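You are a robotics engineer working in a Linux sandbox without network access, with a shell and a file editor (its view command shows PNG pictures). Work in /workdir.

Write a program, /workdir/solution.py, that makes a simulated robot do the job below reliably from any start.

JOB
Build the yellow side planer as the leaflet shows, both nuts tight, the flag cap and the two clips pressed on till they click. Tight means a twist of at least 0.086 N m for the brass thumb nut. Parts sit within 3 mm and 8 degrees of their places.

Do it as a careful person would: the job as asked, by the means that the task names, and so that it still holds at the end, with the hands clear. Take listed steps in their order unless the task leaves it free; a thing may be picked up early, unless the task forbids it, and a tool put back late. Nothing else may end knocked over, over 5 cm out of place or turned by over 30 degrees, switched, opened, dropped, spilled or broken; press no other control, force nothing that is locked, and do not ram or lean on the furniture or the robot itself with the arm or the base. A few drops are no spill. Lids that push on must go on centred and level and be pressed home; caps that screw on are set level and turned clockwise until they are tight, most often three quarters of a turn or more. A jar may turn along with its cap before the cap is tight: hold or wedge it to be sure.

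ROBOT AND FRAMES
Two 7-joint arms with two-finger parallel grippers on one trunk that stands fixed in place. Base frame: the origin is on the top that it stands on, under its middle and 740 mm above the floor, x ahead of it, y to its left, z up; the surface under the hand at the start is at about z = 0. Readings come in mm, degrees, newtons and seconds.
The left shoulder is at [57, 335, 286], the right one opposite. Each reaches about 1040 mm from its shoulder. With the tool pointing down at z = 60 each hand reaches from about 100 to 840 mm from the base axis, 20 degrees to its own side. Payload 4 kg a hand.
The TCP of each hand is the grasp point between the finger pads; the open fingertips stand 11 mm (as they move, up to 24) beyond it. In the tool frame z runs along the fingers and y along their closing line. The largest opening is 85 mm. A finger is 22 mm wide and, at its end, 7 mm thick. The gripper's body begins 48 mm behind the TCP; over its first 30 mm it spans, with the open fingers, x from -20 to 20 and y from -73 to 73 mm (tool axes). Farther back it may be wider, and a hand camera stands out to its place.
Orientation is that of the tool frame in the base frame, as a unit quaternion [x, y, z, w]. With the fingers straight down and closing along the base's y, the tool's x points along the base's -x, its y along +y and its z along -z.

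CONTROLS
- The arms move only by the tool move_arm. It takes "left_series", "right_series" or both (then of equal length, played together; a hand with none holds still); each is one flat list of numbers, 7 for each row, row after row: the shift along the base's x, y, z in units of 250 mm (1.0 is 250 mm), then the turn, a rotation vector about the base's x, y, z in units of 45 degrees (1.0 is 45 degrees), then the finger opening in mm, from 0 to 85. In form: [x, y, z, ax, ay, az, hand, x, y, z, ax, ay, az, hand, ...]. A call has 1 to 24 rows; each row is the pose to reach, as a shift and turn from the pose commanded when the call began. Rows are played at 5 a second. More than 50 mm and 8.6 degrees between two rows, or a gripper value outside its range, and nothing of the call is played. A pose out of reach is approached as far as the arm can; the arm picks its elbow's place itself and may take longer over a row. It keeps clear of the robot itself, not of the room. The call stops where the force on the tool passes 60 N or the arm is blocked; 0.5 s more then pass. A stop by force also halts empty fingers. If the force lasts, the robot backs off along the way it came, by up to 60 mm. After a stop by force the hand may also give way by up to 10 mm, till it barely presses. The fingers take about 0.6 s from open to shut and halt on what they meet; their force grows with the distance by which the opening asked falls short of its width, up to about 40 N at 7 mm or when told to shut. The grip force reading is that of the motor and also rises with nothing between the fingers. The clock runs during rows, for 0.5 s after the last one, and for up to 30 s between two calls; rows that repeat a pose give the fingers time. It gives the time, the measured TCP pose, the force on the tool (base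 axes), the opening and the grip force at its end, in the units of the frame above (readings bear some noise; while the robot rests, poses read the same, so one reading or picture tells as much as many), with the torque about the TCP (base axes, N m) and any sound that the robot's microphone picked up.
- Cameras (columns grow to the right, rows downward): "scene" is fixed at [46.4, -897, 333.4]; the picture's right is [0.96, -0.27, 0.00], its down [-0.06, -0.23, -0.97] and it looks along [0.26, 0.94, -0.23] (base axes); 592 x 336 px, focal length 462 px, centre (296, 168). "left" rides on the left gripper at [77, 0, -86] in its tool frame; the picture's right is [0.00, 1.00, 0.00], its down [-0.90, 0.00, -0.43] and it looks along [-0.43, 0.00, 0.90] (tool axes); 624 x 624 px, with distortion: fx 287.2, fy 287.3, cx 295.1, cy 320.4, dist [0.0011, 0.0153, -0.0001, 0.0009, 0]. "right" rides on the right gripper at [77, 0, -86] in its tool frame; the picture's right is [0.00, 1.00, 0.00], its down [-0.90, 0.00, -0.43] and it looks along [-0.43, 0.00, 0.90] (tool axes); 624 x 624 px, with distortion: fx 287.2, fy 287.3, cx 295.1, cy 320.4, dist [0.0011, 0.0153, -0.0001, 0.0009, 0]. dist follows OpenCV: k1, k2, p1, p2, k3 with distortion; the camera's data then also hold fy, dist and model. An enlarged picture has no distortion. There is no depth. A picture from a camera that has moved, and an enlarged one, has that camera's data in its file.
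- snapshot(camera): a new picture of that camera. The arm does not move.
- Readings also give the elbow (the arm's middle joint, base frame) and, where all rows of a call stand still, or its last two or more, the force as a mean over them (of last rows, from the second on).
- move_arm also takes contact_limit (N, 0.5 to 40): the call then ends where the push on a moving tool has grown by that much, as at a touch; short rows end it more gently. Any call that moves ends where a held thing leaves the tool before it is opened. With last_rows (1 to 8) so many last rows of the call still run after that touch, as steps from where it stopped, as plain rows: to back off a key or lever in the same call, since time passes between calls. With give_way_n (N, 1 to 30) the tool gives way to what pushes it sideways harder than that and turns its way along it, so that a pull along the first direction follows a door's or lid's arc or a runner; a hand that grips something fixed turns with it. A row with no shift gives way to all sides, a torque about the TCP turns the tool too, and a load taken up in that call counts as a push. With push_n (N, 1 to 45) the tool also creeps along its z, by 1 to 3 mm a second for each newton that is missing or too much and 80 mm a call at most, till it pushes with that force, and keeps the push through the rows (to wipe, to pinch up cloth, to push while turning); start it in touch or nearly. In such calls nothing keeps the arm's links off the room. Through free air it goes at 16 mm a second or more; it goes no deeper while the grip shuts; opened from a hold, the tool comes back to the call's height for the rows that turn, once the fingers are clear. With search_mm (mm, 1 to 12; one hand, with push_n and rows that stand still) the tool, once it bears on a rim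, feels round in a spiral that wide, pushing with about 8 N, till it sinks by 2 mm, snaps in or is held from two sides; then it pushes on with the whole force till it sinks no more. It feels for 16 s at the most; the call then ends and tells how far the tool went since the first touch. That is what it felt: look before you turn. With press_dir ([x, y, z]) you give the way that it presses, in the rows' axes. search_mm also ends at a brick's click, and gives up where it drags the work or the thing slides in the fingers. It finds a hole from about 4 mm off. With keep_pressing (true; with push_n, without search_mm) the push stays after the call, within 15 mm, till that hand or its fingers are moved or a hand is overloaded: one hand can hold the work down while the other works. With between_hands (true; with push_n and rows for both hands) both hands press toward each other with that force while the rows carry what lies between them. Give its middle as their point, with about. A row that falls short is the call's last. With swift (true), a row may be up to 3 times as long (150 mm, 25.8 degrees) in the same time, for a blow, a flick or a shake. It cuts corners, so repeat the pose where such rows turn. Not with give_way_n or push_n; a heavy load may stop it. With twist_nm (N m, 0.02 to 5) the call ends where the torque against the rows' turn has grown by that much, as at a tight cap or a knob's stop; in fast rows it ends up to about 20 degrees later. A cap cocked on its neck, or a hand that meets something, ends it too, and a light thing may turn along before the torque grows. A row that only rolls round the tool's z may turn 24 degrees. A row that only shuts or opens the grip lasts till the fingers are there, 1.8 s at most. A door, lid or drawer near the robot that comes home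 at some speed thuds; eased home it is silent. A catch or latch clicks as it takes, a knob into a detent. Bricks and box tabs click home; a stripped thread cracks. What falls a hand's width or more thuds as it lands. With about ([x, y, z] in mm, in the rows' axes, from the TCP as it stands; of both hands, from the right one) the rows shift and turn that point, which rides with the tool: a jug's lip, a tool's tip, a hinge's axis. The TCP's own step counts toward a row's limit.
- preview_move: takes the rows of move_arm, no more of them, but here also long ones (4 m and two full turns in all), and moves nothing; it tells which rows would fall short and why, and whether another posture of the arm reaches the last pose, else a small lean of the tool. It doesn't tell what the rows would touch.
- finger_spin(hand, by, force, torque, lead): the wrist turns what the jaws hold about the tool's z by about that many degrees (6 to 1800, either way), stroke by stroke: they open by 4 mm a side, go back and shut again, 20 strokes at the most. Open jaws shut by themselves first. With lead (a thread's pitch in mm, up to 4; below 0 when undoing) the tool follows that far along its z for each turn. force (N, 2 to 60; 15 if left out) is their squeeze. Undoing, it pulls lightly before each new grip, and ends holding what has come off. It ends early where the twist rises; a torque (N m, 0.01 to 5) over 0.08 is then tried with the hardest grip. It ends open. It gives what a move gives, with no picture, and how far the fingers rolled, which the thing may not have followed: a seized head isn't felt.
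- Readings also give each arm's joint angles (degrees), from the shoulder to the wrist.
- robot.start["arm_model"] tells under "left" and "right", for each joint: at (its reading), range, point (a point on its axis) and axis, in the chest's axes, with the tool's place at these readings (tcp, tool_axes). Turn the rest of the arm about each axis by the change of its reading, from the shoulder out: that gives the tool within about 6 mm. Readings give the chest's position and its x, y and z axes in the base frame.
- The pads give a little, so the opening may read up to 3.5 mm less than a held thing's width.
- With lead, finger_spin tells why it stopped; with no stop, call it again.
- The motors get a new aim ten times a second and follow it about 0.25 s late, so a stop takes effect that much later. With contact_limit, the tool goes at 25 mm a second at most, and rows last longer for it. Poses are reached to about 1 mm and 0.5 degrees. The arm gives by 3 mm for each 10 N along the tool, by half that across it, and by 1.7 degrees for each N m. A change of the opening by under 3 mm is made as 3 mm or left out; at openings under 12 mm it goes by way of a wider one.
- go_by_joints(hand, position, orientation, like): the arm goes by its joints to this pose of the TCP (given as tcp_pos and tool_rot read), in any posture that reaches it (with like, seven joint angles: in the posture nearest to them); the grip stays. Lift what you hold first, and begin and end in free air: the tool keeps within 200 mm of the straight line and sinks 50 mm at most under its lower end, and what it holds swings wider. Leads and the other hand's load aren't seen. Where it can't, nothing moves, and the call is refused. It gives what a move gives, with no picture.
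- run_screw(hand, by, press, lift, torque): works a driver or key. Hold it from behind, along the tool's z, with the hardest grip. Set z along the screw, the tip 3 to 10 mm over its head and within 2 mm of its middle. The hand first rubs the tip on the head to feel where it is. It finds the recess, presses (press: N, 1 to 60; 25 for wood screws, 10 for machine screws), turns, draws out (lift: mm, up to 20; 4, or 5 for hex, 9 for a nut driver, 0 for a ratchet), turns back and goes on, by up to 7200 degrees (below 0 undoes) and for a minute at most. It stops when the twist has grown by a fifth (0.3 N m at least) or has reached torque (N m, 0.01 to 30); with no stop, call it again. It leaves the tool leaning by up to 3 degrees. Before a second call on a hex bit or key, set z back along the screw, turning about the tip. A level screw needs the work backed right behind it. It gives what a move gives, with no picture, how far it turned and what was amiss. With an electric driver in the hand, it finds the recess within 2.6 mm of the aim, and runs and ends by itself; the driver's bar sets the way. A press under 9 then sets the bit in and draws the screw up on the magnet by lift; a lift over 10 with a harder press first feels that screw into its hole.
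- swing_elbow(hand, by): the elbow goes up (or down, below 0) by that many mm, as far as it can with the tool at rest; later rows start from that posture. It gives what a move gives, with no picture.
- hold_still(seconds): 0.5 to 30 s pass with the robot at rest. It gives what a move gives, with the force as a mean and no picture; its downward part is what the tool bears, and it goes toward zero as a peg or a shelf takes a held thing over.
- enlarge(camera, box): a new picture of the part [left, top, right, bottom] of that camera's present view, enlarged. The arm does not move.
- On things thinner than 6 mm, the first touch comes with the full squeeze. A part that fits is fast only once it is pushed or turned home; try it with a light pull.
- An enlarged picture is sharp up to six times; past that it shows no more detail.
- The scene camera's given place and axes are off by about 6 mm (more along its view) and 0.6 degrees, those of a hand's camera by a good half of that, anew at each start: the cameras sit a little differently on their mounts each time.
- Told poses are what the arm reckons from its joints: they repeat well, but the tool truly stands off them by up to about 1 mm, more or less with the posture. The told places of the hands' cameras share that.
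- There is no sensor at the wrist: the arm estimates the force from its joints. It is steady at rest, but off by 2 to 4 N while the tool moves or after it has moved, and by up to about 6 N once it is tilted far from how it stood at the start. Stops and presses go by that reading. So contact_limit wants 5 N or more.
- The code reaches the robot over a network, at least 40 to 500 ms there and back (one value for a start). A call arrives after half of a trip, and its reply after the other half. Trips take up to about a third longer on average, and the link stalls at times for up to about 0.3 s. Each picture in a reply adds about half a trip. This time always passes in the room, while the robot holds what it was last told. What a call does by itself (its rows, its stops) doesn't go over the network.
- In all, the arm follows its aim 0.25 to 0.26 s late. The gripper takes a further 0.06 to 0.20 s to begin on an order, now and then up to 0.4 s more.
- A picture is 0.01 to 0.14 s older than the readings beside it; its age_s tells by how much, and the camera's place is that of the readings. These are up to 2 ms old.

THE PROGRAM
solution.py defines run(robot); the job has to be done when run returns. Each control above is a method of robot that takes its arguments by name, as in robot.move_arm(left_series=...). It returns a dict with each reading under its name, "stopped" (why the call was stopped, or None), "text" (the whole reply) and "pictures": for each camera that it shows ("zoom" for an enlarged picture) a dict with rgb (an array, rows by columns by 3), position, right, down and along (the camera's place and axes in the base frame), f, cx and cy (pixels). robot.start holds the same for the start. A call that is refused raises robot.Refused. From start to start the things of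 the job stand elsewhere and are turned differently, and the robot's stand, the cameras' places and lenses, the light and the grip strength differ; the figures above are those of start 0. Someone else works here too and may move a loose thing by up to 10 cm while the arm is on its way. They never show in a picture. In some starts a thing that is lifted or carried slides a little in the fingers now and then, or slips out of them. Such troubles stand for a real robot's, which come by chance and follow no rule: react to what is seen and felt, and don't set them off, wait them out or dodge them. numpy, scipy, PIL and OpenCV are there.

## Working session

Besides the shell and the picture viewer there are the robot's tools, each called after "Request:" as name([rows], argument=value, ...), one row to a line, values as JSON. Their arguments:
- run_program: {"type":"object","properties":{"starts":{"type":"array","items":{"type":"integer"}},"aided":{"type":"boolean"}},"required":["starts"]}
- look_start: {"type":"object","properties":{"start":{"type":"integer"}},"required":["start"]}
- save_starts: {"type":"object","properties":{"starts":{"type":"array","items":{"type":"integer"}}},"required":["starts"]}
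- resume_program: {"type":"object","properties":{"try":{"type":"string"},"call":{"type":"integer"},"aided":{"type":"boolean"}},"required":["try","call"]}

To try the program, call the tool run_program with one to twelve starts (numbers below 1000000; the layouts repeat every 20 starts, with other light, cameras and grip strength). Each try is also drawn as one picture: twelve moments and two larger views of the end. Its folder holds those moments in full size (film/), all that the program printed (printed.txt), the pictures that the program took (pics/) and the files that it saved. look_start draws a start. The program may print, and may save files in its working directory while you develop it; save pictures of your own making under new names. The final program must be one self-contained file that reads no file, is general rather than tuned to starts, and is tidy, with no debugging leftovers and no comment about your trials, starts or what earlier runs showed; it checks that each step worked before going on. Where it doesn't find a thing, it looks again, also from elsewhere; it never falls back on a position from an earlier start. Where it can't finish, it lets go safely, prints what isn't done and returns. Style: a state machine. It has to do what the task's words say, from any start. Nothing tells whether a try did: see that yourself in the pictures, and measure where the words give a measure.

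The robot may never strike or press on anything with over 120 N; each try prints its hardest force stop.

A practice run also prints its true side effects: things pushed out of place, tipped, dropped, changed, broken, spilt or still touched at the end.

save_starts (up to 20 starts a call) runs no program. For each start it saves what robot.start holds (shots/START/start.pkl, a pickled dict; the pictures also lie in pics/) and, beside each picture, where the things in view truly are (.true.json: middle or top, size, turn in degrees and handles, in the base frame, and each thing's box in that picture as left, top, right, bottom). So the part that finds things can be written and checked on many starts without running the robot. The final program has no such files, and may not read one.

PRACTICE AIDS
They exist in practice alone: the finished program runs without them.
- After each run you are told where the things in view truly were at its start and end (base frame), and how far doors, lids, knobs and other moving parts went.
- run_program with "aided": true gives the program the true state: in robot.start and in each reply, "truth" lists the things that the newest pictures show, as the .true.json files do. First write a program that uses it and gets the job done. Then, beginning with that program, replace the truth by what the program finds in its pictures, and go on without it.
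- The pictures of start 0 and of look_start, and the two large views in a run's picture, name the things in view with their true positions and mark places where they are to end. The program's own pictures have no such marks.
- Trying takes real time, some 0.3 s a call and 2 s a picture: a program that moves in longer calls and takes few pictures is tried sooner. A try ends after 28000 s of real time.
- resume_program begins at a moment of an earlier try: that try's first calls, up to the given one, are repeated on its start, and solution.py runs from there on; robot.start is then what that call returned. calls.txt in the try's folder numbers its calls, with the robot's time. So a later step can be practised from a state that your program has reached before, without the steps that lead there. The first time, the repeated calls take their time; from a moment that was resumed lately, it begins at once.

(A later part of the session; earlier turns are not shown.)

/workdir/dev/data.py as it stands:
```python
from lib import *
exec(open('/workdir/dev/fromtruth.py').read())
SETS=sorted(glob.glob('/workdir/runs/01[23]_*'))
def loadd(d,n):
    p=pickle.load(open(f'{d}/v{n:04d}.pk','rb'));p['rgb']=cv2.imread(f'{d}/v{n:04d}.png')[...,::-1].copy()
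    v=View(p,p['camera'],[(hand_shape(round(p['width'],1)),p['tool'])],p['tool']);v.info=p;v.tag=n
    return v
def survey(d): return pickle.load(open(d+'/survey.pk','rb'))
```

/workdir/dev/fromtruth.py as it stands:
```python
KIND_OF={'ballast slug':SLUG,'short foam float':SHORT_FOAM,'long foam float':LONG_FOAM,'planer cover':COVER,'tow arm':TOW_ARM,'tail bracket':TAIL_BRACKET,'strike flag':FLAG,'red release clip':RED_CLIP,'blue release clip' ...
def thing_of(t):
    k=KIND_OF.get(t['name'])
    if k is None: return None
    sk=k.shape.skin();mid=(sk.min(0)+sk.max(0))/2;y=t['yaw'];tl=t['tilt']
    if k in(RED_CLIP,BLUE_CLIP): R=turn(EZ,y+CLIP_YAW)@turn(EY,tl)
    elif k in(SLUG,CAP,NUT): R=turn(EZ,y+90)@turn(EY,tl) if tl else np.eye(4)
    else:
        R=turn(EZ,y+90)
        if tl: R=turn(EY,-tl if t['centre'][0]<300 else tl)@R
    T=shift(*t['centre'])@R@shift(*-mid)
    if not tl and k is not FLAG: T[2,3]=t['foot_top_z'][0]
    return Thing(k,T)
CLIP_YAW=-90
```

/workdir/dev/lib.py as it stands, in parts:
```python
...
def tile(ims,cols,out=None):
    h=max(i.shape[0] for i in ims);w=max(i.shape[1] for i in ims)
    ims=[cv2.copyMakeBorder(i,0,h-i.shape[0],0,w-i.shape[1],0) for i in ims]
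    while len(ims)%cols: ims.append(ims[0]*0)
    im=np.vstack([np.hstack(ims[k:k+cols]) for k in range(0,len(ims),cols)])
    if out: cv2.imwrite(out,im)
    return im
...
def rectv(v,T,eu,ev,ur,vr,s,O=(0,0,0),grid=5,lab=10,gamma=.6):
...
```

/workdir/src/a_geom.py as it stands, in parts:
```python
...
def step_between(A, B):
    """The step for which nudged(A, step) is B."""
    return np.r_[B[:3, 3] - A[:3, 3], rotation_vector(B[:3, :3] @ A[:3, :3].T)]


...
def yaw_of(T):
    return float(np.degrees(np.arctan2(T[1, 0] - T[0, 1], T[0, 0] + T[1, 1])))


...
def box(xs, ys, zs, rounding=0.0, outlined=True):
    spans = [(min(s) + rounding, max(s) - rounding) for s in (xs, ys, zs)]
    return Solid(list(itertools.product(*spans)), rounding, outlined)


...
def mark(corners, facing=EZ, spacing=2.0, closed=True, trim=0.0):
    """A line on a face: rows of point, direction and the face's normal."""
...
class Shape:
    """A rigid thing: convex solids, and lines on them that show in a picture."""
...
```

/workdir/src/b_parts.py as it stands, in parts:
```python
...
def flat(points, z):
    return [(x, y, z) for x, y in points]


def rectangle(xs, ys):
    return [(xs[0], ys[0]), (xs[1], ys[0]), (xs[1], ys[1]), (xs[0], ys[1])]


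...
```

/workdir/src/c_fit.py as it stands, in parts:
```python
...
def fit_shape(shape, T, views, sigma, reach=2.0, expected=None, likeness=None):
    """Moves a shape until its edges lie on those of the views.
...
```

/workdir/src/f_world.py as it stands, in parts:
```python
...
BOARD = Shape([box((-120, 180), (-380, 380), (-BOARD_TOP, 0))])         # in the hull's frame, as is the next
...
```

View /tmp/m.png

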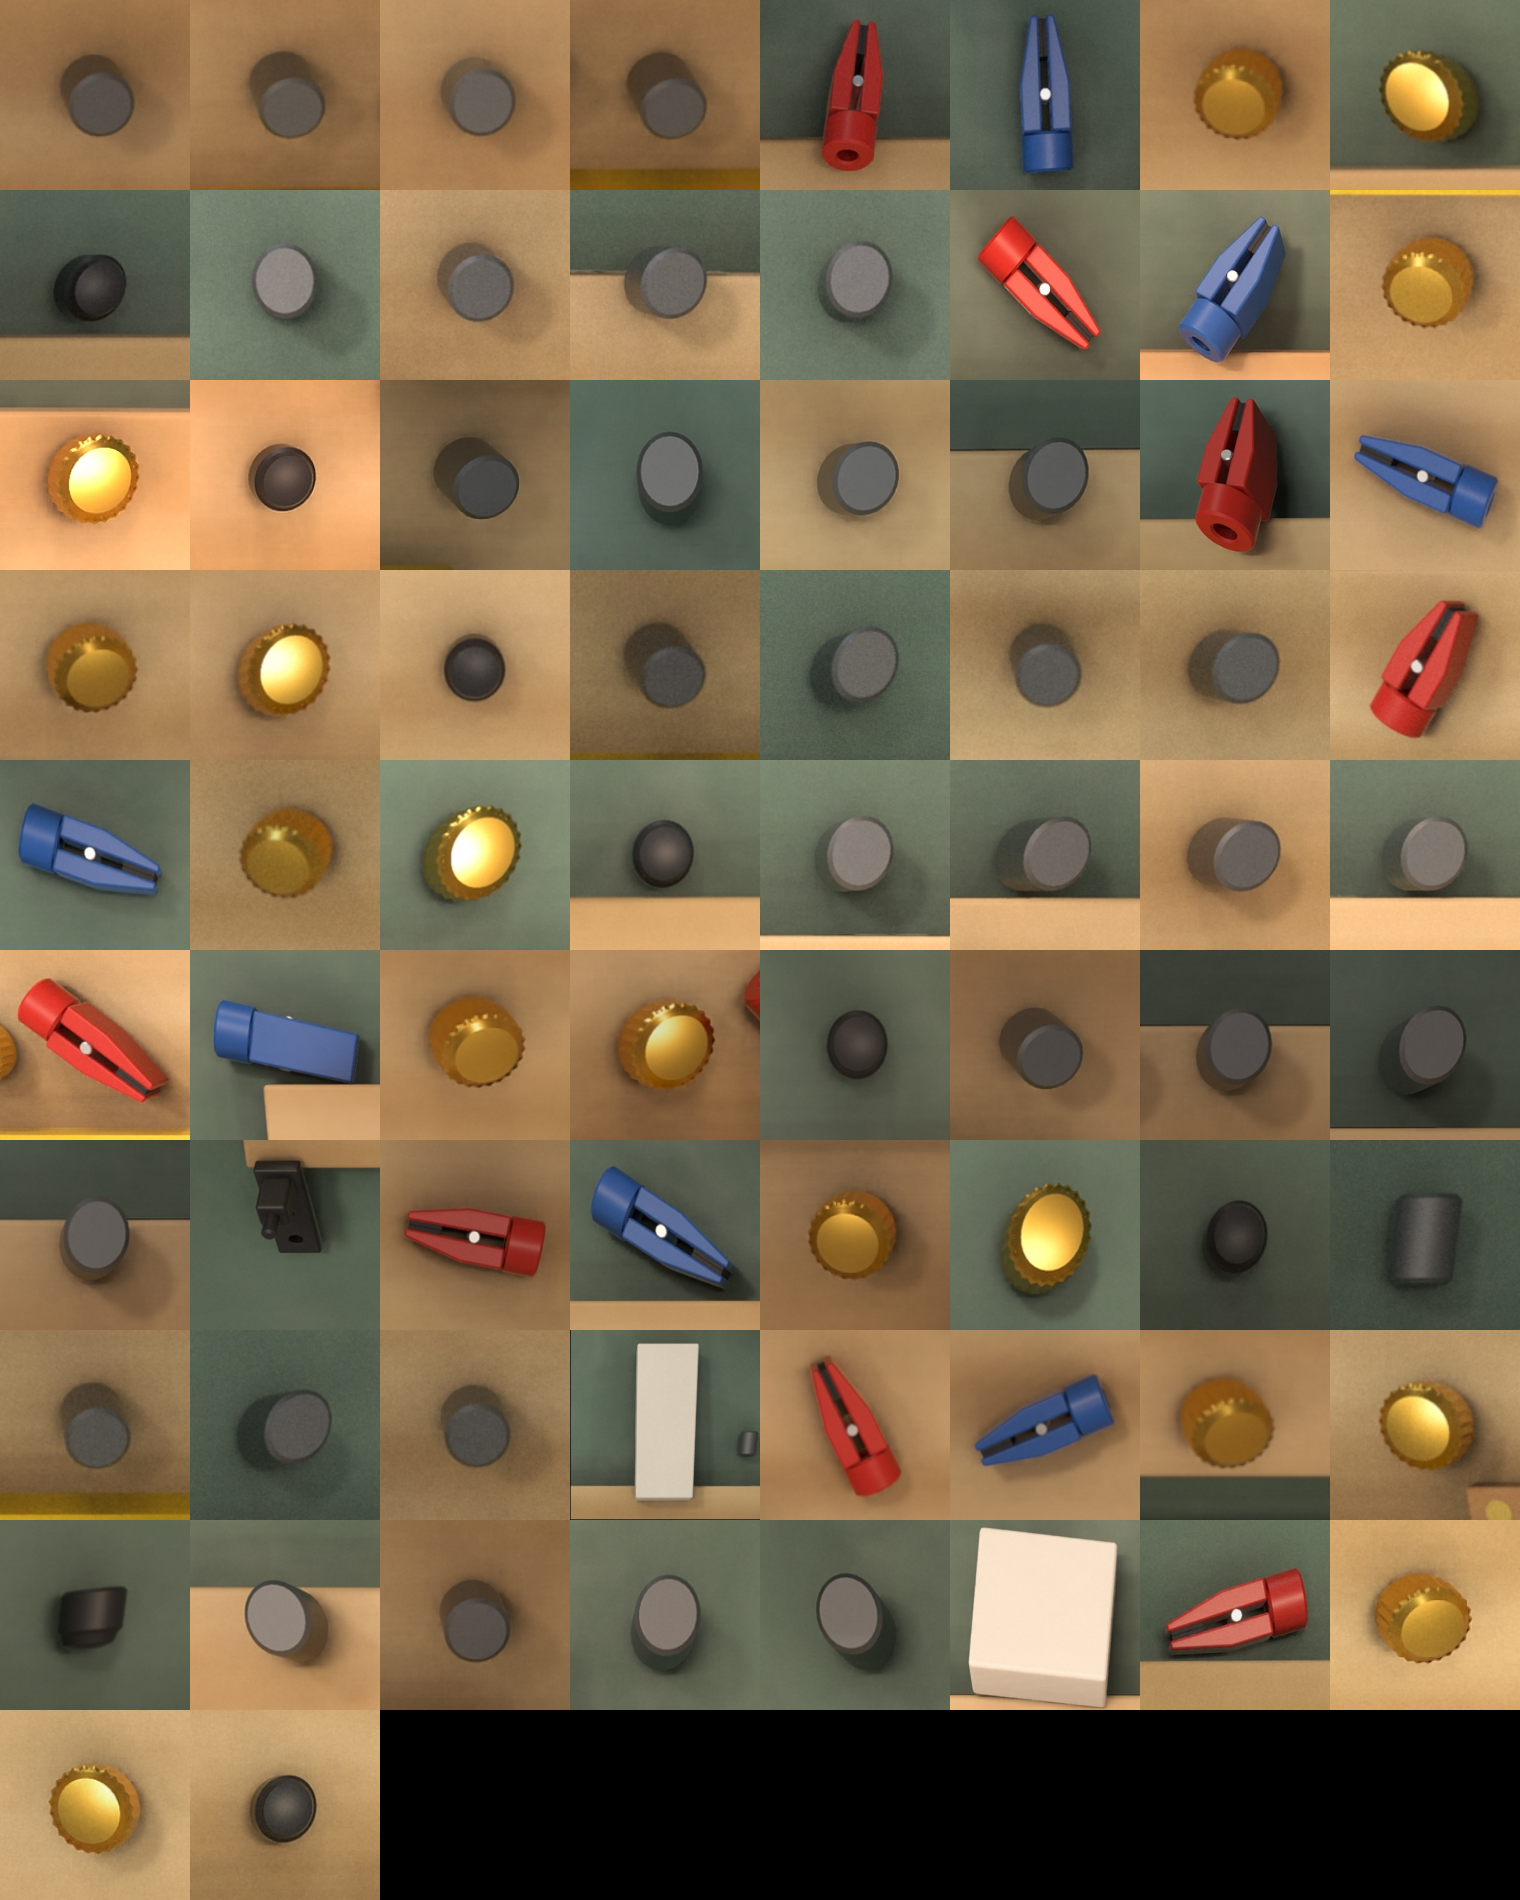

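```bash
cd /workdir && cat > /tmp/z.py <<'EOF'
import sys;sys.path.insert(0,'/workdir/dev')
from data import *
d=SETS[1];s=survey(d);H=s['hull']
k=[k for k,t in enumerate(s['truth']) if t['name']=='strike flag'][0]
a=rectv(loadd(d,s['idx']['zoom',k]),H,(0,1,0),(1,0,0),(-330,-170),(10,100),5,O=(0,0,8),gamma=1)
v=loadd(d,s['idx']['tiles','right'][1])
b=rectv(v,H,(0,1,0),(1,0,0),(-160,140),(-75,75),4,O=(0,0,10),grid=10,lab=20,gamma=1)
tile([a,b],1,'/tmp/m.png')
for d in SETS:
    s=survey(d);H=s['hull']
    B=Shape(BOARD.solids,[mark(flat(rectangle((-120,180),(-380,380)),0),spacing=6,trim=5)]);B.solids=[box((-120,180),(-380,380),(-18,0),outlined=False)]
    for arm in('left','right'):
        r=fit_shape(B,H,[loadd(d,n) for n in s['idx']['tiles',arm]],[8,8,.1,.01,.01,2],5);print(d[-2:],arm,H[:3,3],round(yaw_of(H),2),step_between(H,r.pose),round(r.support,2))
    v=loadd(d,s['idx']['tiles','right'][0]);c=np.log(v.smooth+4);rg=c[...,0]-c[...,1];bg=c[...,2]-c[...,1];w=(rg>.1)&(rg<.45)&(bg<-.25)&(bg>-.55);t=rg<np.median(rg[w])-.6
    print('   teal',np.percentile(rg[t]-np.median(rg[w]),[10,50,90]),np.percentile(bg[t]-np.median(bg[w]),[10,50,90]))
EOF
python3 /tmp/z.py
```

```text
21 left [330.05   9.94  18.  ] -0.01 [-0.69 -1.2  -0.04 -0.    0.    0.03] 0.89
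21 right [330.05   9.94  18.  ] -0.01 [-0.93 -0.25 -0.03  0.    0.    0.12] 0.89
   teal [-0.65 -0.62 -0.61] [0.46 0.48 0.5 ]
24 left [329.79 -39.77  18.  ] 0.01 [-1.   -1.49 -0.04 -0.    0.    0.1 ] 0.91
24 right [329.79 -39.77  18.  ] 0.01 [-0.74 -0.23 -0.03  0.    0.    0.16] 0.87
   teal [-0.63 -0.61 -0.6 ] [0.45 0.46 0.48]
23 left [279.75 -40.06  18.  ] -0.15 [ 0.46 -0.84 -0.01  0.    0.   -0.01] 0.67
23 right [279.75 -40.06  18.  ] -0.15 [ 0.05  0.02 -0.02  0.    0.    0.3 ] 0.73
   teal [-0.64 -0.62 -0.6 ] [0.46 0.47 0.49]
25 left [329.98   9.64  18.  ] 0.07 [-0.37 -1.34 -0.03  0.    0.   -0.15] 0.77
25 right [329.98   9.64  18.  ] 0.07 [-1.51 -0.24 -0.03  0.    0.    0.11] 0.86
   teal [-0.63 -0.62 -0.6 ] [0.46 0.47 0.48]
30 left [329.62   9.79  18.  ] -0.03 [-0.49 -1.57 -0.04 -0.    0.    0.03] 0.86
30 right [329.62   9.79  18.  ] -0.03 [-0.85  0.85 -0.03  0.    0.    0.18] 0.83
   teal [-0.63 -0.61 -0.6 ] [0.46 0.47 0.48]
32 left [280.19 -40.46  18.  ] -0.13 [-0.54 -1.64 -0.02  0.    0.   -0.13] 0.71
32 right [280.19 -40.46  18.  ] -0.13 [-1.1   0.3  -0.02  0.    0.    0.29] 0.74
   teal [-0.64 -0.62 -0.6 ] [0.46 0.47 0.49]
35 left [330.41   9.01  18.  ] -0.14 [-1.2  -0.61 -0.04 -0.    0.   -0.01] 0.81
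35 right [330.41   9.01  18.  ] -0.14 [-1.21 -0.34 -0.03  0.    0.    0.14] 0.86
   teal [-0.64 -0.62 -0.6 ] [0.47 0.48 0.49]
36 left [ 280.66 -140.05   18.  ] -0.03 [ 0.01 -1.   -0.02  0.    0.   -0.12] 0.77
36 right [ 280.66 -140.05   18.  ] -0.03 [ 0.16  0.33 -0.02  0.    0.   -0.05] 0.7
   teal [-0.64 -0.62 -0.61] [0.45 0.46 0.48]
```

View /tmp/m.png

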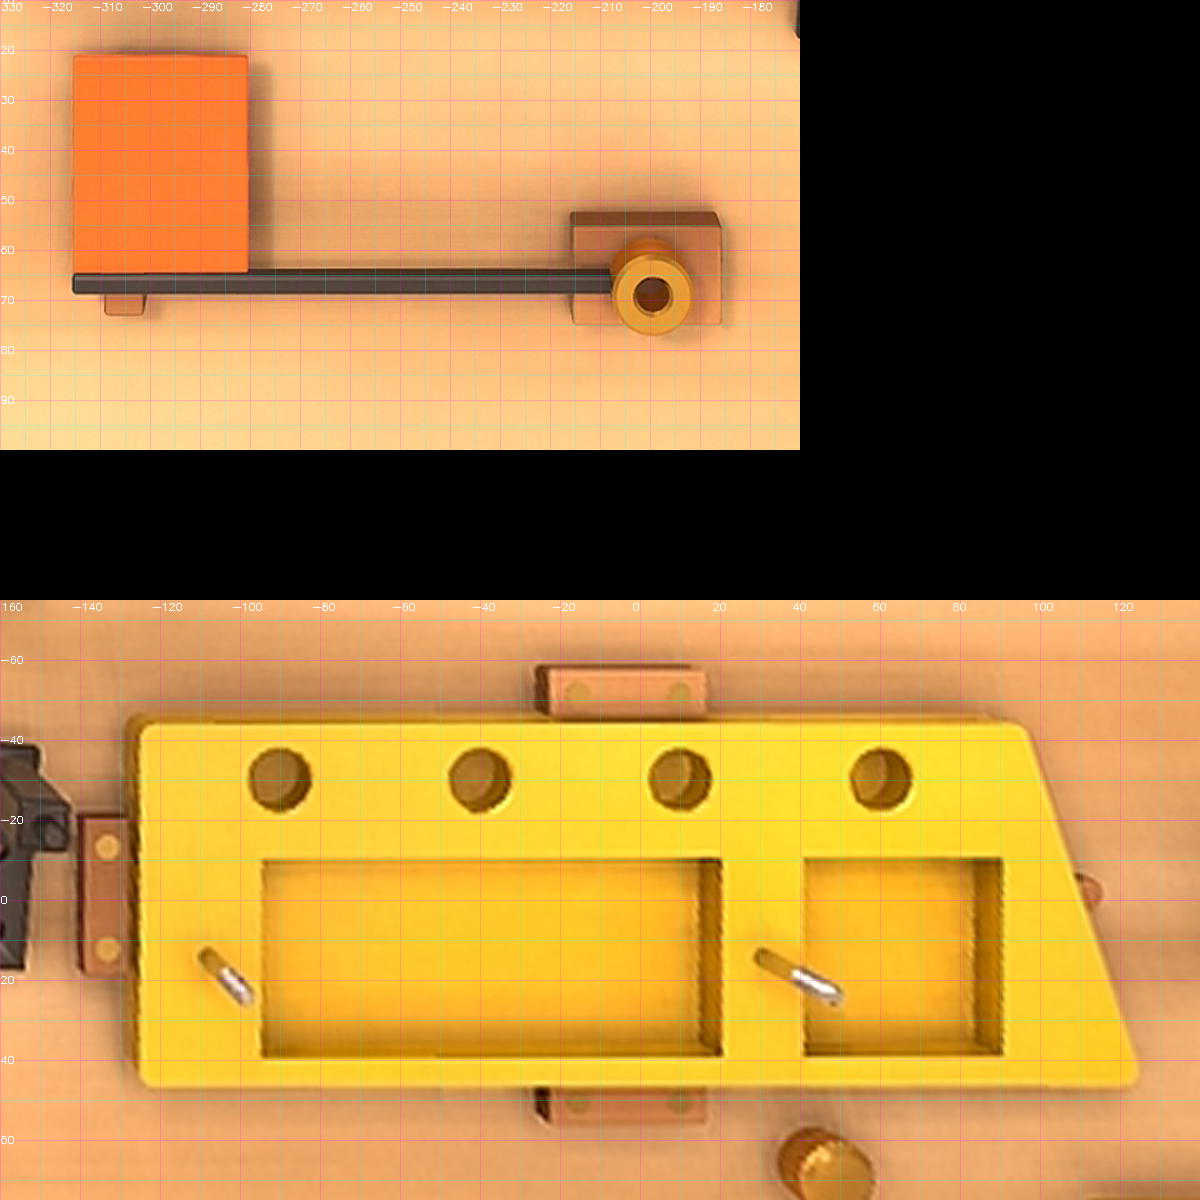

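```bash
cd /workdir && ls -la . src dev && wc -l src/*.py dev/*.py
```

```text
.:
total 104
drwxr-xr-x  9 agent agent  4096 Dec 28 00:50 .
drwxr-xr-x 22 root  root   4096 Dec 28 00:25 ..
drwxr-xr-x  2 agent agent  4096 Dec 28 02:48 dev
drwxr-xr-x  2 agent agent  4096 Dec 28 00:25 pics
drwxr-xr-x 20 agent agent  4096 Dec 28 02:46 runs
drwxr-xr-x 22 agent agent  4096 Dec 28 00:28 shots
-rw-r--r--  1 agent agent 65150 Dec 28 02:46 solution.py
drwxr-xr-x  2 agent agent  4096 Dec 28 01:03 src
drwxr-xr-x  3 agent agent  4096 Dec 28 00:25 start0
drwxr-xr-x  2 agent agent  4096 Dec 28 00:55 v

dev:
total 160
drwxr-xr-x 2 agent agent 4096 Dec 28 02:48 .
drwxr-xr-x 9 agent agent 4096 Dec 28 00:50 ..
-rw-r--r-- 1 agent agent 2915 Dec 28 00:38 base0.py
-rw-r--r-- 1 agent agent  252 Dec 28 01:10 build.py
-rw-r--r-- 1 agent agent  410 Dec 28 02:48 data.py
-rw-r--r-- 1 agent agent 1932 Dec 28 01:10 debug.py
-rw-r--r-- 1 agent agent 6024 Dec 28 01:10 exp1.py
-rw-r--r-- 1 agent agent 1946 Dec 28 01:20 exp2.py
-rw-r--r-- 1 agent agent  968 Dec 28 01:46 exp3.py
-rw-r--r-- 1 agent agent 3328 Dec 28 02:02 exp4.py
-rw-r--r-- 1 agent agent 1087 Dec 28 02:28 exp5.py
-rw-r--r-- 1 agent agent 2010 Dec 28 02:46 exp6.py
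-rw-r--r-- 1 agent agent 6761 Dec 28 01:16 explib.py
-rw-r--r-- 1 agent agent  814 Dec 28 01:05 fromtruth.py
-rw-r--r-- 1 agent agent 1453 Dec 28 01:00 he.pk
-rw-r--r-- 1 agent agent 4332 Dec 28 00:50 hull.pk
-rw-r--r-- 1 agent agent 4706 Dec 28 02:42 lib.py
-rwxr-xr-x 1 agent agent  310 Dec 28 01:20 log.sh
-rw-r--r-- 1 agent agent 1310 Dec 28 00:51 m_fin.py
-rw-r--r-- 1 agent agent 1651 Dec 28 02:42 m_flag.py
-rw-r--r-- 1 agent agent 1550 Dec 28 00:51 m_he.py
-rw-r--r-- 1 agent agent 1791 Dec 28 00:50 m_hull.py
-rw-r--r-- 1 agent agent 1182 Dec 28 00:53 m_ik.py
-rw-r--r-- 1 agent agent 3396 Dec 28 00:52 m_parts.py
-rw-r--r-- 1 agent agent 3910 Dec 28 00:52 m_parts2.py
-rw-r--r-- 1 agent agent 2501 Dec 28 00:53 m_parts3.py
-rw-r--r-- 1 agent agent  966 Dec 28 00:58 m_room.py
-rw-r--r-- 1 agent agent  597 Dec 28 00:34 mont.py
-rw-r--r-- 1 agent agent 1193 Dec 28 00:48 rect.py
-rw-r--r-- 1 agent agent  637 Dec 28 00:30 st.py
-rw-r--r-- 1 agent agent  762 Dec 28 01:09 t_cal.py
-rw-r--r-- 1 agent agent 1143 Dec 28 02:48 t_col.py
-rw-r--r-- 1 agent agent 1105 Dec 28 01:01 t_kin.py
-rw-r--r-- 1 agent agent 1487 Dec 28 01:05 t_plan.py
-rw-r--r-- 1 agent agent 2146 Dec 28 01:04 t_why.py
-rw-r--r-- 1 agent agent  798 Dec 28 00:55 truth.py

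src:
total 76
drwxr-xr-x 2 agent agent  4096 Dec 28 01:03 .
drwxr-xr-x 9 agent agent  4096 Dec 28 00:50 ..
-rw-r--r-- 1 agent agent  6261 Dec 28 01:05 a_geom.py
-rw-r--r-- 1 agent agent  5778 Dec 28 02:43 b_parts.py
-rw-r--r-- 1 agent agent 10111 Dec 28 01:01 c_fit.py
-rw-r--r-- 1 agent agent  9346 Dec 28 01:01 d_arm.py
-rw-r--r-- 1 agent agent  5105 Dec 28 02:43 e_kinds.py
-rw-r--r-- 1 agent agent  3595 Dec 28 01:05 f_world.py
-rw-r--r-- 1 agent agent 13433 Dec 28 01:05 g_plan.py
   184 src/a_geom.py
   124 src/b_parts.py
   201 src/c_fit.py
   187 src/d_arm.py
   104 src/e_kinds.py
    88 src/f_world.py
   272 src/g_plan.py
    52 dev/base0.py
     4 dev/build.py
     8 dev/data.py
    34 dev/debug.py
    99 dev/exp1.py
    28 dev/exp2.py
    18 dev/exp3.py
    49 dev/exp4.py
    18 dev/exp5.py
    33 dev/exp6.py
   111 dev/explib.py
    14 dev/fromtruth.py
    73 dev/lib.py
    21 dev/m_fin.py
    22 dev/m_flag.py
    26 dev/m_he.py
    25 dev/m_hull.py
    22 dev/m_ik.py
    34 dev/m_parts.py
    40 dev/m_parts2.py
    33 dev/m_parts3.py
    21 dev/m_room.py
    10 dev/mont.py
    19 dev/rect.py
    17 dev/st.py
    11 dev/t_cal.py
    20 dev/t_col.py
    19 dev/t_kin.py
    28 dev/t_plan.py
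    37 dev/t_why.py
    10 dev/truth.py
  2116 total
```

```bash
cd /workdir && cat src/a_geom.py src/b_parts.py
```

```text
import collections
import contextlib
import functools
import heapq
import itertools
from dataclasses import dataclass, field

import cv2
import numpy as np
from scipy.spatial import ConvexHull, cKDTree
from scipy.spatial.distance import cdist
from scipy.spatial.transform import Rotation

EX, EY, EZ = np.eye(3)


# ---------------------------------------------------------------- poses (4 x 4, mm and degrees)

def unit(v):
    v = np.asarray(v, float)
    return v / np.maximum(np.linalg.norm(v, axis=-1, keepdims=True), 1e-12)


def pose(rot=None, at=(0, 0, 0)):
    T = np.eye(4)
    if rot is not None:
        T[:3, :3] = rot
    T[:3, 3] = at
    return T


def shift(x=0.0, y=0.0, z=0.0):
    return pose(at=(x, y, z))


def rotation(vector):
    return cv2.Rodrigues(np.radians(np.asarray(vector, float)))[0]


def rotation_vector(rot):
    skew = np.array([rot[2, 1] - rot[1, 2], rot[0, 2] - rot[2, 0], rot[1, 0] - rot[0, 1]]) / 2
    cosine = (rot[0, 0] + rot[1, 1] + rot[2, 2] - 1) / 2
    if cosine < -0.9:
        return np.degrees(Rotation.from_matrix(rot[:3, :3]).as_rotvec())
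    return np.degrees(skew / np.sinc(np.arctan2(np.sqrt(skew @ skew), cosine) / np.pi))


def turn(axis, degrees):
    return pose(rotation(unit(axis) * degrees))


def inv(T):
    return pose(T[:3, :3].T, -T[:3, :3].T @ T[:3, 3])


def apply(T, points):
    return np.asarray(points, float) @ T[:3, :3].T + T[:3, 3]


def nudged(T, step):
    """T shifted by step[:3] and turned about its own origin by step[3:], in the parent's axes."""
    return pose(rotation(step[3:]) @ T[:3, :3], T[:3, 3] + step[:3])


def step_between(A, B):
    """The step for which nudged(A, step) is B."""
    return np.r_[B[:3, 3] - A[:3, 3], rotation_vector(B[:3, :3] @ A[:3, :3].T)]


def angle_between(a, b):
    return float(np.degrees(np.arccos(np.clip(unit(a) @ unit(b), -1, 1))))


def swing(a, b):
    """The smallest rotation that takes direction a to direction b."""
    axis = np.cross(unit(a), unit(b))
    if np.linalg.norm(axis) < 1e-8:
        axis = np.cross(a, EX if abs(unit(a)[0]) < 0.9 else EY)
    return rotation(unit(axis) * angle_between(a, b))


def yaw_of(T):
    return float(np.degrees(np.arctan2(T[1, 0] - T[0, 1], T[0, 0] + T[1, 1])))


def levelled(T):
    return pose(rotation(EZ * yaw_of(T)), T[:3, 3])


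# ---------------------------------------------------------------- shapes

class Solid:
    """The convex hull of some corners, grown by a rounding radius."""

    def __init__(self, corners, rounding=0.0, outlined=True):
        self.corners = np.asarray(corners, float)
        self.rounding = rounding
        self.outlined = outlined
        self.planes = np.unique(np.round(ConvexHull(self.corners).equations, 4), axis=0)
        self.planes[:, 3] -= rounding

    def gap(self, points):
        return (points @ self.planes[:, :3].T + self.planes[:, 3]).max(axis=1)

    def hides(self, eye, points, grown=0.0):
        """Which points lie behind or inside the solid, seen from the eye."""
        start = self.planes[:, :3] @ eye + self.planes[:, 3] - grown
        slope = (points - eye) @ self.planes[:, :3].T
        slope = np.where(np.abs(slope) < 1e-9, 1e-9, slope)
        cut = -start / slope
        enter = np.where(slope < 0, cut, 0.0).max(axis=1)
        leave = np.where(slope > 0, cut, 1.0).min(axis=1)
        return enter < np.minimum(leave, 1.0)

    def skin(self, spacing):
        """Points spread over the surface."""
        hull = ConvexHull(self.corners)
        points = []
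        for (a, b, c), plane in zip(self.corners[hull.simplices], hull.equations):
            n = int(max(np.linalg.norm(b - a), np.linalg.norm(c - a), np.linalg.norm(c - b)) / spacing * 1.5) + 1
            i, j = np.triu_indices(n + 1)
            points.append(a + np.outer(i / n, b - a) + np.outer(1 - j / n, c - a) + plane[:3] * self.rounding)
        points = np.vstack(points)
        return points[np.unique(np.round(points / spacing), axis=0, return_index=True)[1]]


def box(xs, ys, zs, rounding=0.0, outlined=True):
    spans = [(min(s) + rounding, max(s) - rounding) for s in (xs, ys, zs)]
    return Solid(list(itertools.product(*spans)), rounding, outlined)


def ring(x, y, z, radius, count=36):
    a = np.arange(count) * 2 * np.pi / count
    return np.c_[x + radius * np.cos(a), y + radius * np.sin(a), np.full(count, float(z))]


def lathe(profile, x=0.0, y=0.0, count=36, outlined=True):
    """A turned solid from (radius, z) pairs."""
    return Solid(np.vstack([ring(x, y, z, r, count) for r, z in profile]), outlined=outlined)


def mark(corners, facing=EZ, spacing=2.0, closed=True, trim=0.0):
    """A line on a face: rows of point, direction and the face's normal."""
    corners = np.asarray(corners, float)
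    rows = []
    for a, b in zip(corners, np.roll(corners, -1, axis=0) if closed else corners[1:]):
        length = np.linalg.norm(b - a) - 2 * trim
        n = max(1, round(length / spacing))
        for s in trim + (np.arange(n) + 0.5) * length / n:
            rows.append(np.r_[a + unit(b - a) * s, unit(b - a), facing])
    return np.array(rows)


def round_mark(x, y, z, radius, facing=EZ, count=24):
    points = ring(x, y, z, radius, count)
    return np.c_[points, np.cross(EZ, unit(points - (x, y, z))), np.tile(facing, (count, 1))]


class Shape:
    """A rigid thing: convex solids, and lines on them that show in a picture."""

    def __init__(self, solids, marks=()):
        self.solids = list(solids)
        self.marks = np.vstack(marks) if len(marks) else np.zeros((0, 9))
        self._skins = {}

    def skin(self, spacing=2.5):
        if spacing not in self._skins:
            self._skins[spacing] = np.vstack([s.skin(spacing) for s in self.solids])
        return self._skins[spacing]

    def gap(self, points):
        return np.min([s.gap(points) for s in self.solids], axis=0)

    def hides(self, T, eye, points, grown=0.0):
        back = inv(T)
        eye, points = apply(back, eye), apply(back, points)
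        hidden = np.zeros(len(points), bool)
        for solid in self.solids:
            hidden |= solid.hides(eye, points, grown)
        return hidden

    def lowest(self, T):
        return min(apply(T, s.corners)[:, 2].min() - s.rounding for s in self.solids)


# ---------------------------------------------------------------- the parts (each with z = 0 at its underside)

OUTLINE = [(-45, -125), (-45, 95), (45, 125), (45, -125)]
HALF_THICKNESS = 13.0                       # of the hull and of the cover
STUDS = [(13, 30), (13, -108)]              # bow, stern
SLUG_HOLES = [(-31, y) for y in (-90, -40, 10, 60)]
POCKETS = [(-95, 20), (40, 90)]             # their ends along y; both span x from -12 to 38
POCKET_DEPTH = 10.0
PIVOT = (8, -20)
PLATE_THICKNESS = 4.7
BOARD_TOP = 18.0


def flat(points, z):
    return [(x, y, z) for x, y in points]


def rectangle(xs, ys):
    return [(xs[0], ys[0]), (xs[1], ys[0]), (xs[1], ys[1]), (xs[0], ys[1])]


def slab():
    return Solid(flat(OUTLINE, 0) + flat(OUTLINE, HALF_THICKNESS), outlined=False)


def hull_shape():
    top = HALF_THICKNESS
    studs = [lathe([(2.5, top), (2.5, top + 27.8), (1.45, top + 28.8)], x, y, 12, False) for x, y in STUDS]
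    pockets = [mark(flat(rectangle((-12, 38), ends), top), trim=1.5) for ends in POCKETS]
    return Shape([slab()] + studs, [mark(flat(OUTLINE, top), trim=6)] + pockets)


def cover_shape():
    top = HALF_THICKNESS
    solids = [slab(), box((-35, -25), (-55, 35), (top - 3, top + 14), 1.5, False),
              lathe([(3, top), (3, top + 17.2), (2.2, top + 18)], *PIVOT, 16, False)]
    solids += [lathe([(2, top), (2, top + 4.5)], 13, y, 12, False) for y in (50, -90)]
    solids += [box((35, 43), (PIVOT[1] + 2.5 * s, PIVOT[1] + 5.5 * s), (top - 1, top + 8), 0, False) for s in (-1, 1)]
    arrow = mark(flat([(-35.4, 79.9), (-24.8, 79.9), (-30.1, 90.9)], top), spacing=1.2, trim=0.6)
    return Shape(solids, [mark(flat(OUTLINE, top), trim=6), arrow] + [round_mark(x, y, top, 2.9) for x, y in STUDS])


def bracket_shape(post, height):
    """A plate with its stud hole at the origin, and a post with a peg on top at y = post."""
    return Shape([box((-9, 9), (-10, post + 9), (0, PLATE_THICKNESS), 0.5),
                  box((-6, 6), (post - 6, post + 6), (1, height), 1.55),
                  lathe([(3, height - 1), (3, height + 8), (1.8, height + 9.2)], 0, post, 16)],
                 [round_mark(0, 0, PLATE_THICKNESS, 2.9), round_mark(0, post - 18, PLATE_THICKNESS, 2.35)])


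def foam_shape(length):
    half = length / 2
    return Shape([box((-24.5, 24.5), (-half, half), (0, 18), 1.6)])


def slug_shape():
    return Shape([lathe([(6.7, 0), (7.45, 1.5), (7.45, 16.5), (6.7, 18)])],
                 [round_mark(0, 0, 18, 6.7), round_mark(0, 0, 0, 6.7, -EZ)])


def nut_shape():
    return Shape([lathe([(8.5, 0), (9.0, 0.6), (9.0, 10.3), (6.9, 12.5)])], [round_mark(0, 0, 0, 3.2, -EZ)])


def cap_shape():
    return Shape([lathe([(6.7, 0), (7.0, 0.3), (7.0, 7.9), (5.5, 10.7), (3.5, 11.5), (1.5, 12.0)])],
                 [round_mark(0, 0, 10.7, 5.5), round_mark(0, 0, 0, 3.2, -EZ)])


def flag_shape():
    return Shape([lathe([(8, 0), (8, 7.6), (7.25, 8.4)]), box((5, 115), (-1.95, 1.95), (0.6, 4.5), 0.7),
                  box((80, 115), (-45, 0), (1.4, 3.4), 0.3)], [round_mark(0, 0, 8.4, 4), round_mark(0, 0, 0, 4, -EZ)])


def clip_shape():
    jaws = [(x * 6.35, y * half, z) for x in (-1, 1) for y in (-1, 1) for half, z in ((6.8, 11.5), (6.8, 24.2), (3.1, 41.2))]
    return Shape([lathe([(7.0, 0), (7.95, 0.9), (7.95, 11.2)]), Solid(jaws, 0.5)],
                 [np.c_[ring(0, 0, 0, 1.5, 10)[:, [2, 0, 1]] + (7.3 * s, 0, 20.9),
                        np.cross(EX, ring(0, 0, 0, 1, 10)[:, [2, 0, 1]]), np.tile(s * EX, (10, 1))] for s in (-1, 1)])


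# ---------------------------------------------------------------- the hand (in the tool's frame)

def fingertip(opening):
    """How far the fingertips stand beyond the TCP."""
    return float(np.sqrt(57.15 ** 2 - (opening / 2 - 5.2) ** 2) - 33.0)


def pad(opening, side):
    tip, a = fingertip(opening), np.radians(np.linspace(0, 90, 7))
    profile = [(s * (5.9 + 5.1 * np.cos(t)), tip - 5.1 + 5.1 * np.sin(t)) for s in (-1, 1) for t in a]
    profile += [(-11, tip - 37.5), (11, tip - 37.5)]
    return Solid([(x, side * (opening / 2 + y), z) for x, z in profile for y in (0, 6.5)])


@functools.lru_cache(None)
def hand_shape(opening):
    """The pads first, then the fingers' backs, their links and the gripper's body."""
    tip, half = fingertip(opening), opening / 2
    solids = [pad(opening, s) for s in (-1, 1)]
    solids += [box((-7.5, 7.5), (s * (half + 6), s * (half + 14)), (tip - 40, tip - 5.5), 0, False) for s in (-1, 1)]
    for s in (-1, 1):
        knuckle = [(half + 1, tip - 37), (half + 17, tip - 36), (half + 33, tip - 45), (half + 33, tip - 54), (half + 1, tip - 50)]
        outer = [(half + 22, tip - 50), (half + 33, tip - 46), (70, -68), (70, -92), (30, -96)]
        inner = [(half + 2, tip - 42), (half + 14, tip - 42), (20, -80), (6, -80)]
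        for outline, depth in ((knuckle, 14), (outer, 14), (inner, 19.5)):
            solids.append(Solid([(x, s * y, z) for x in (-depth, depth) for y, z in outline], outlined=False))
    solids += [box((-20, 20), (-22, 22), (-100, -50), 0, False), lathe([(30, -72), (39, -95), (45, -170)], count=12, outlined=False),
               box((-55, -29), (-18, 18), (-122, -80), 0, False)]
    return Shape(solids)


CAMERA_HOUSINGS = [box((40, 102), (-17, 17), (-118, -80)), box((35, 77), (-47, 47), (-167, -138))]


@functools.lru_cache(None)
def hand_probes(opening):
    """Points on the hand, and the room that each of them needs."""
    solids = hand_shape(opening).solids + CAMERA_HOUSINGS
    grades = [(2.5, 0.8)] * 2 + [(3.0, 1.0)] * 2 + [(5.0, 3.0)] * 7 + [(14.0, 8.0)] * 4
    skins = [solid.skin(spacing) for solid, (spacing, _) in zip(solids, grades)]
    return np.vstack(skins), np.concatenate([np.full(len(skin), room) for skin, (_, room) in zip(skins, grades)])
```

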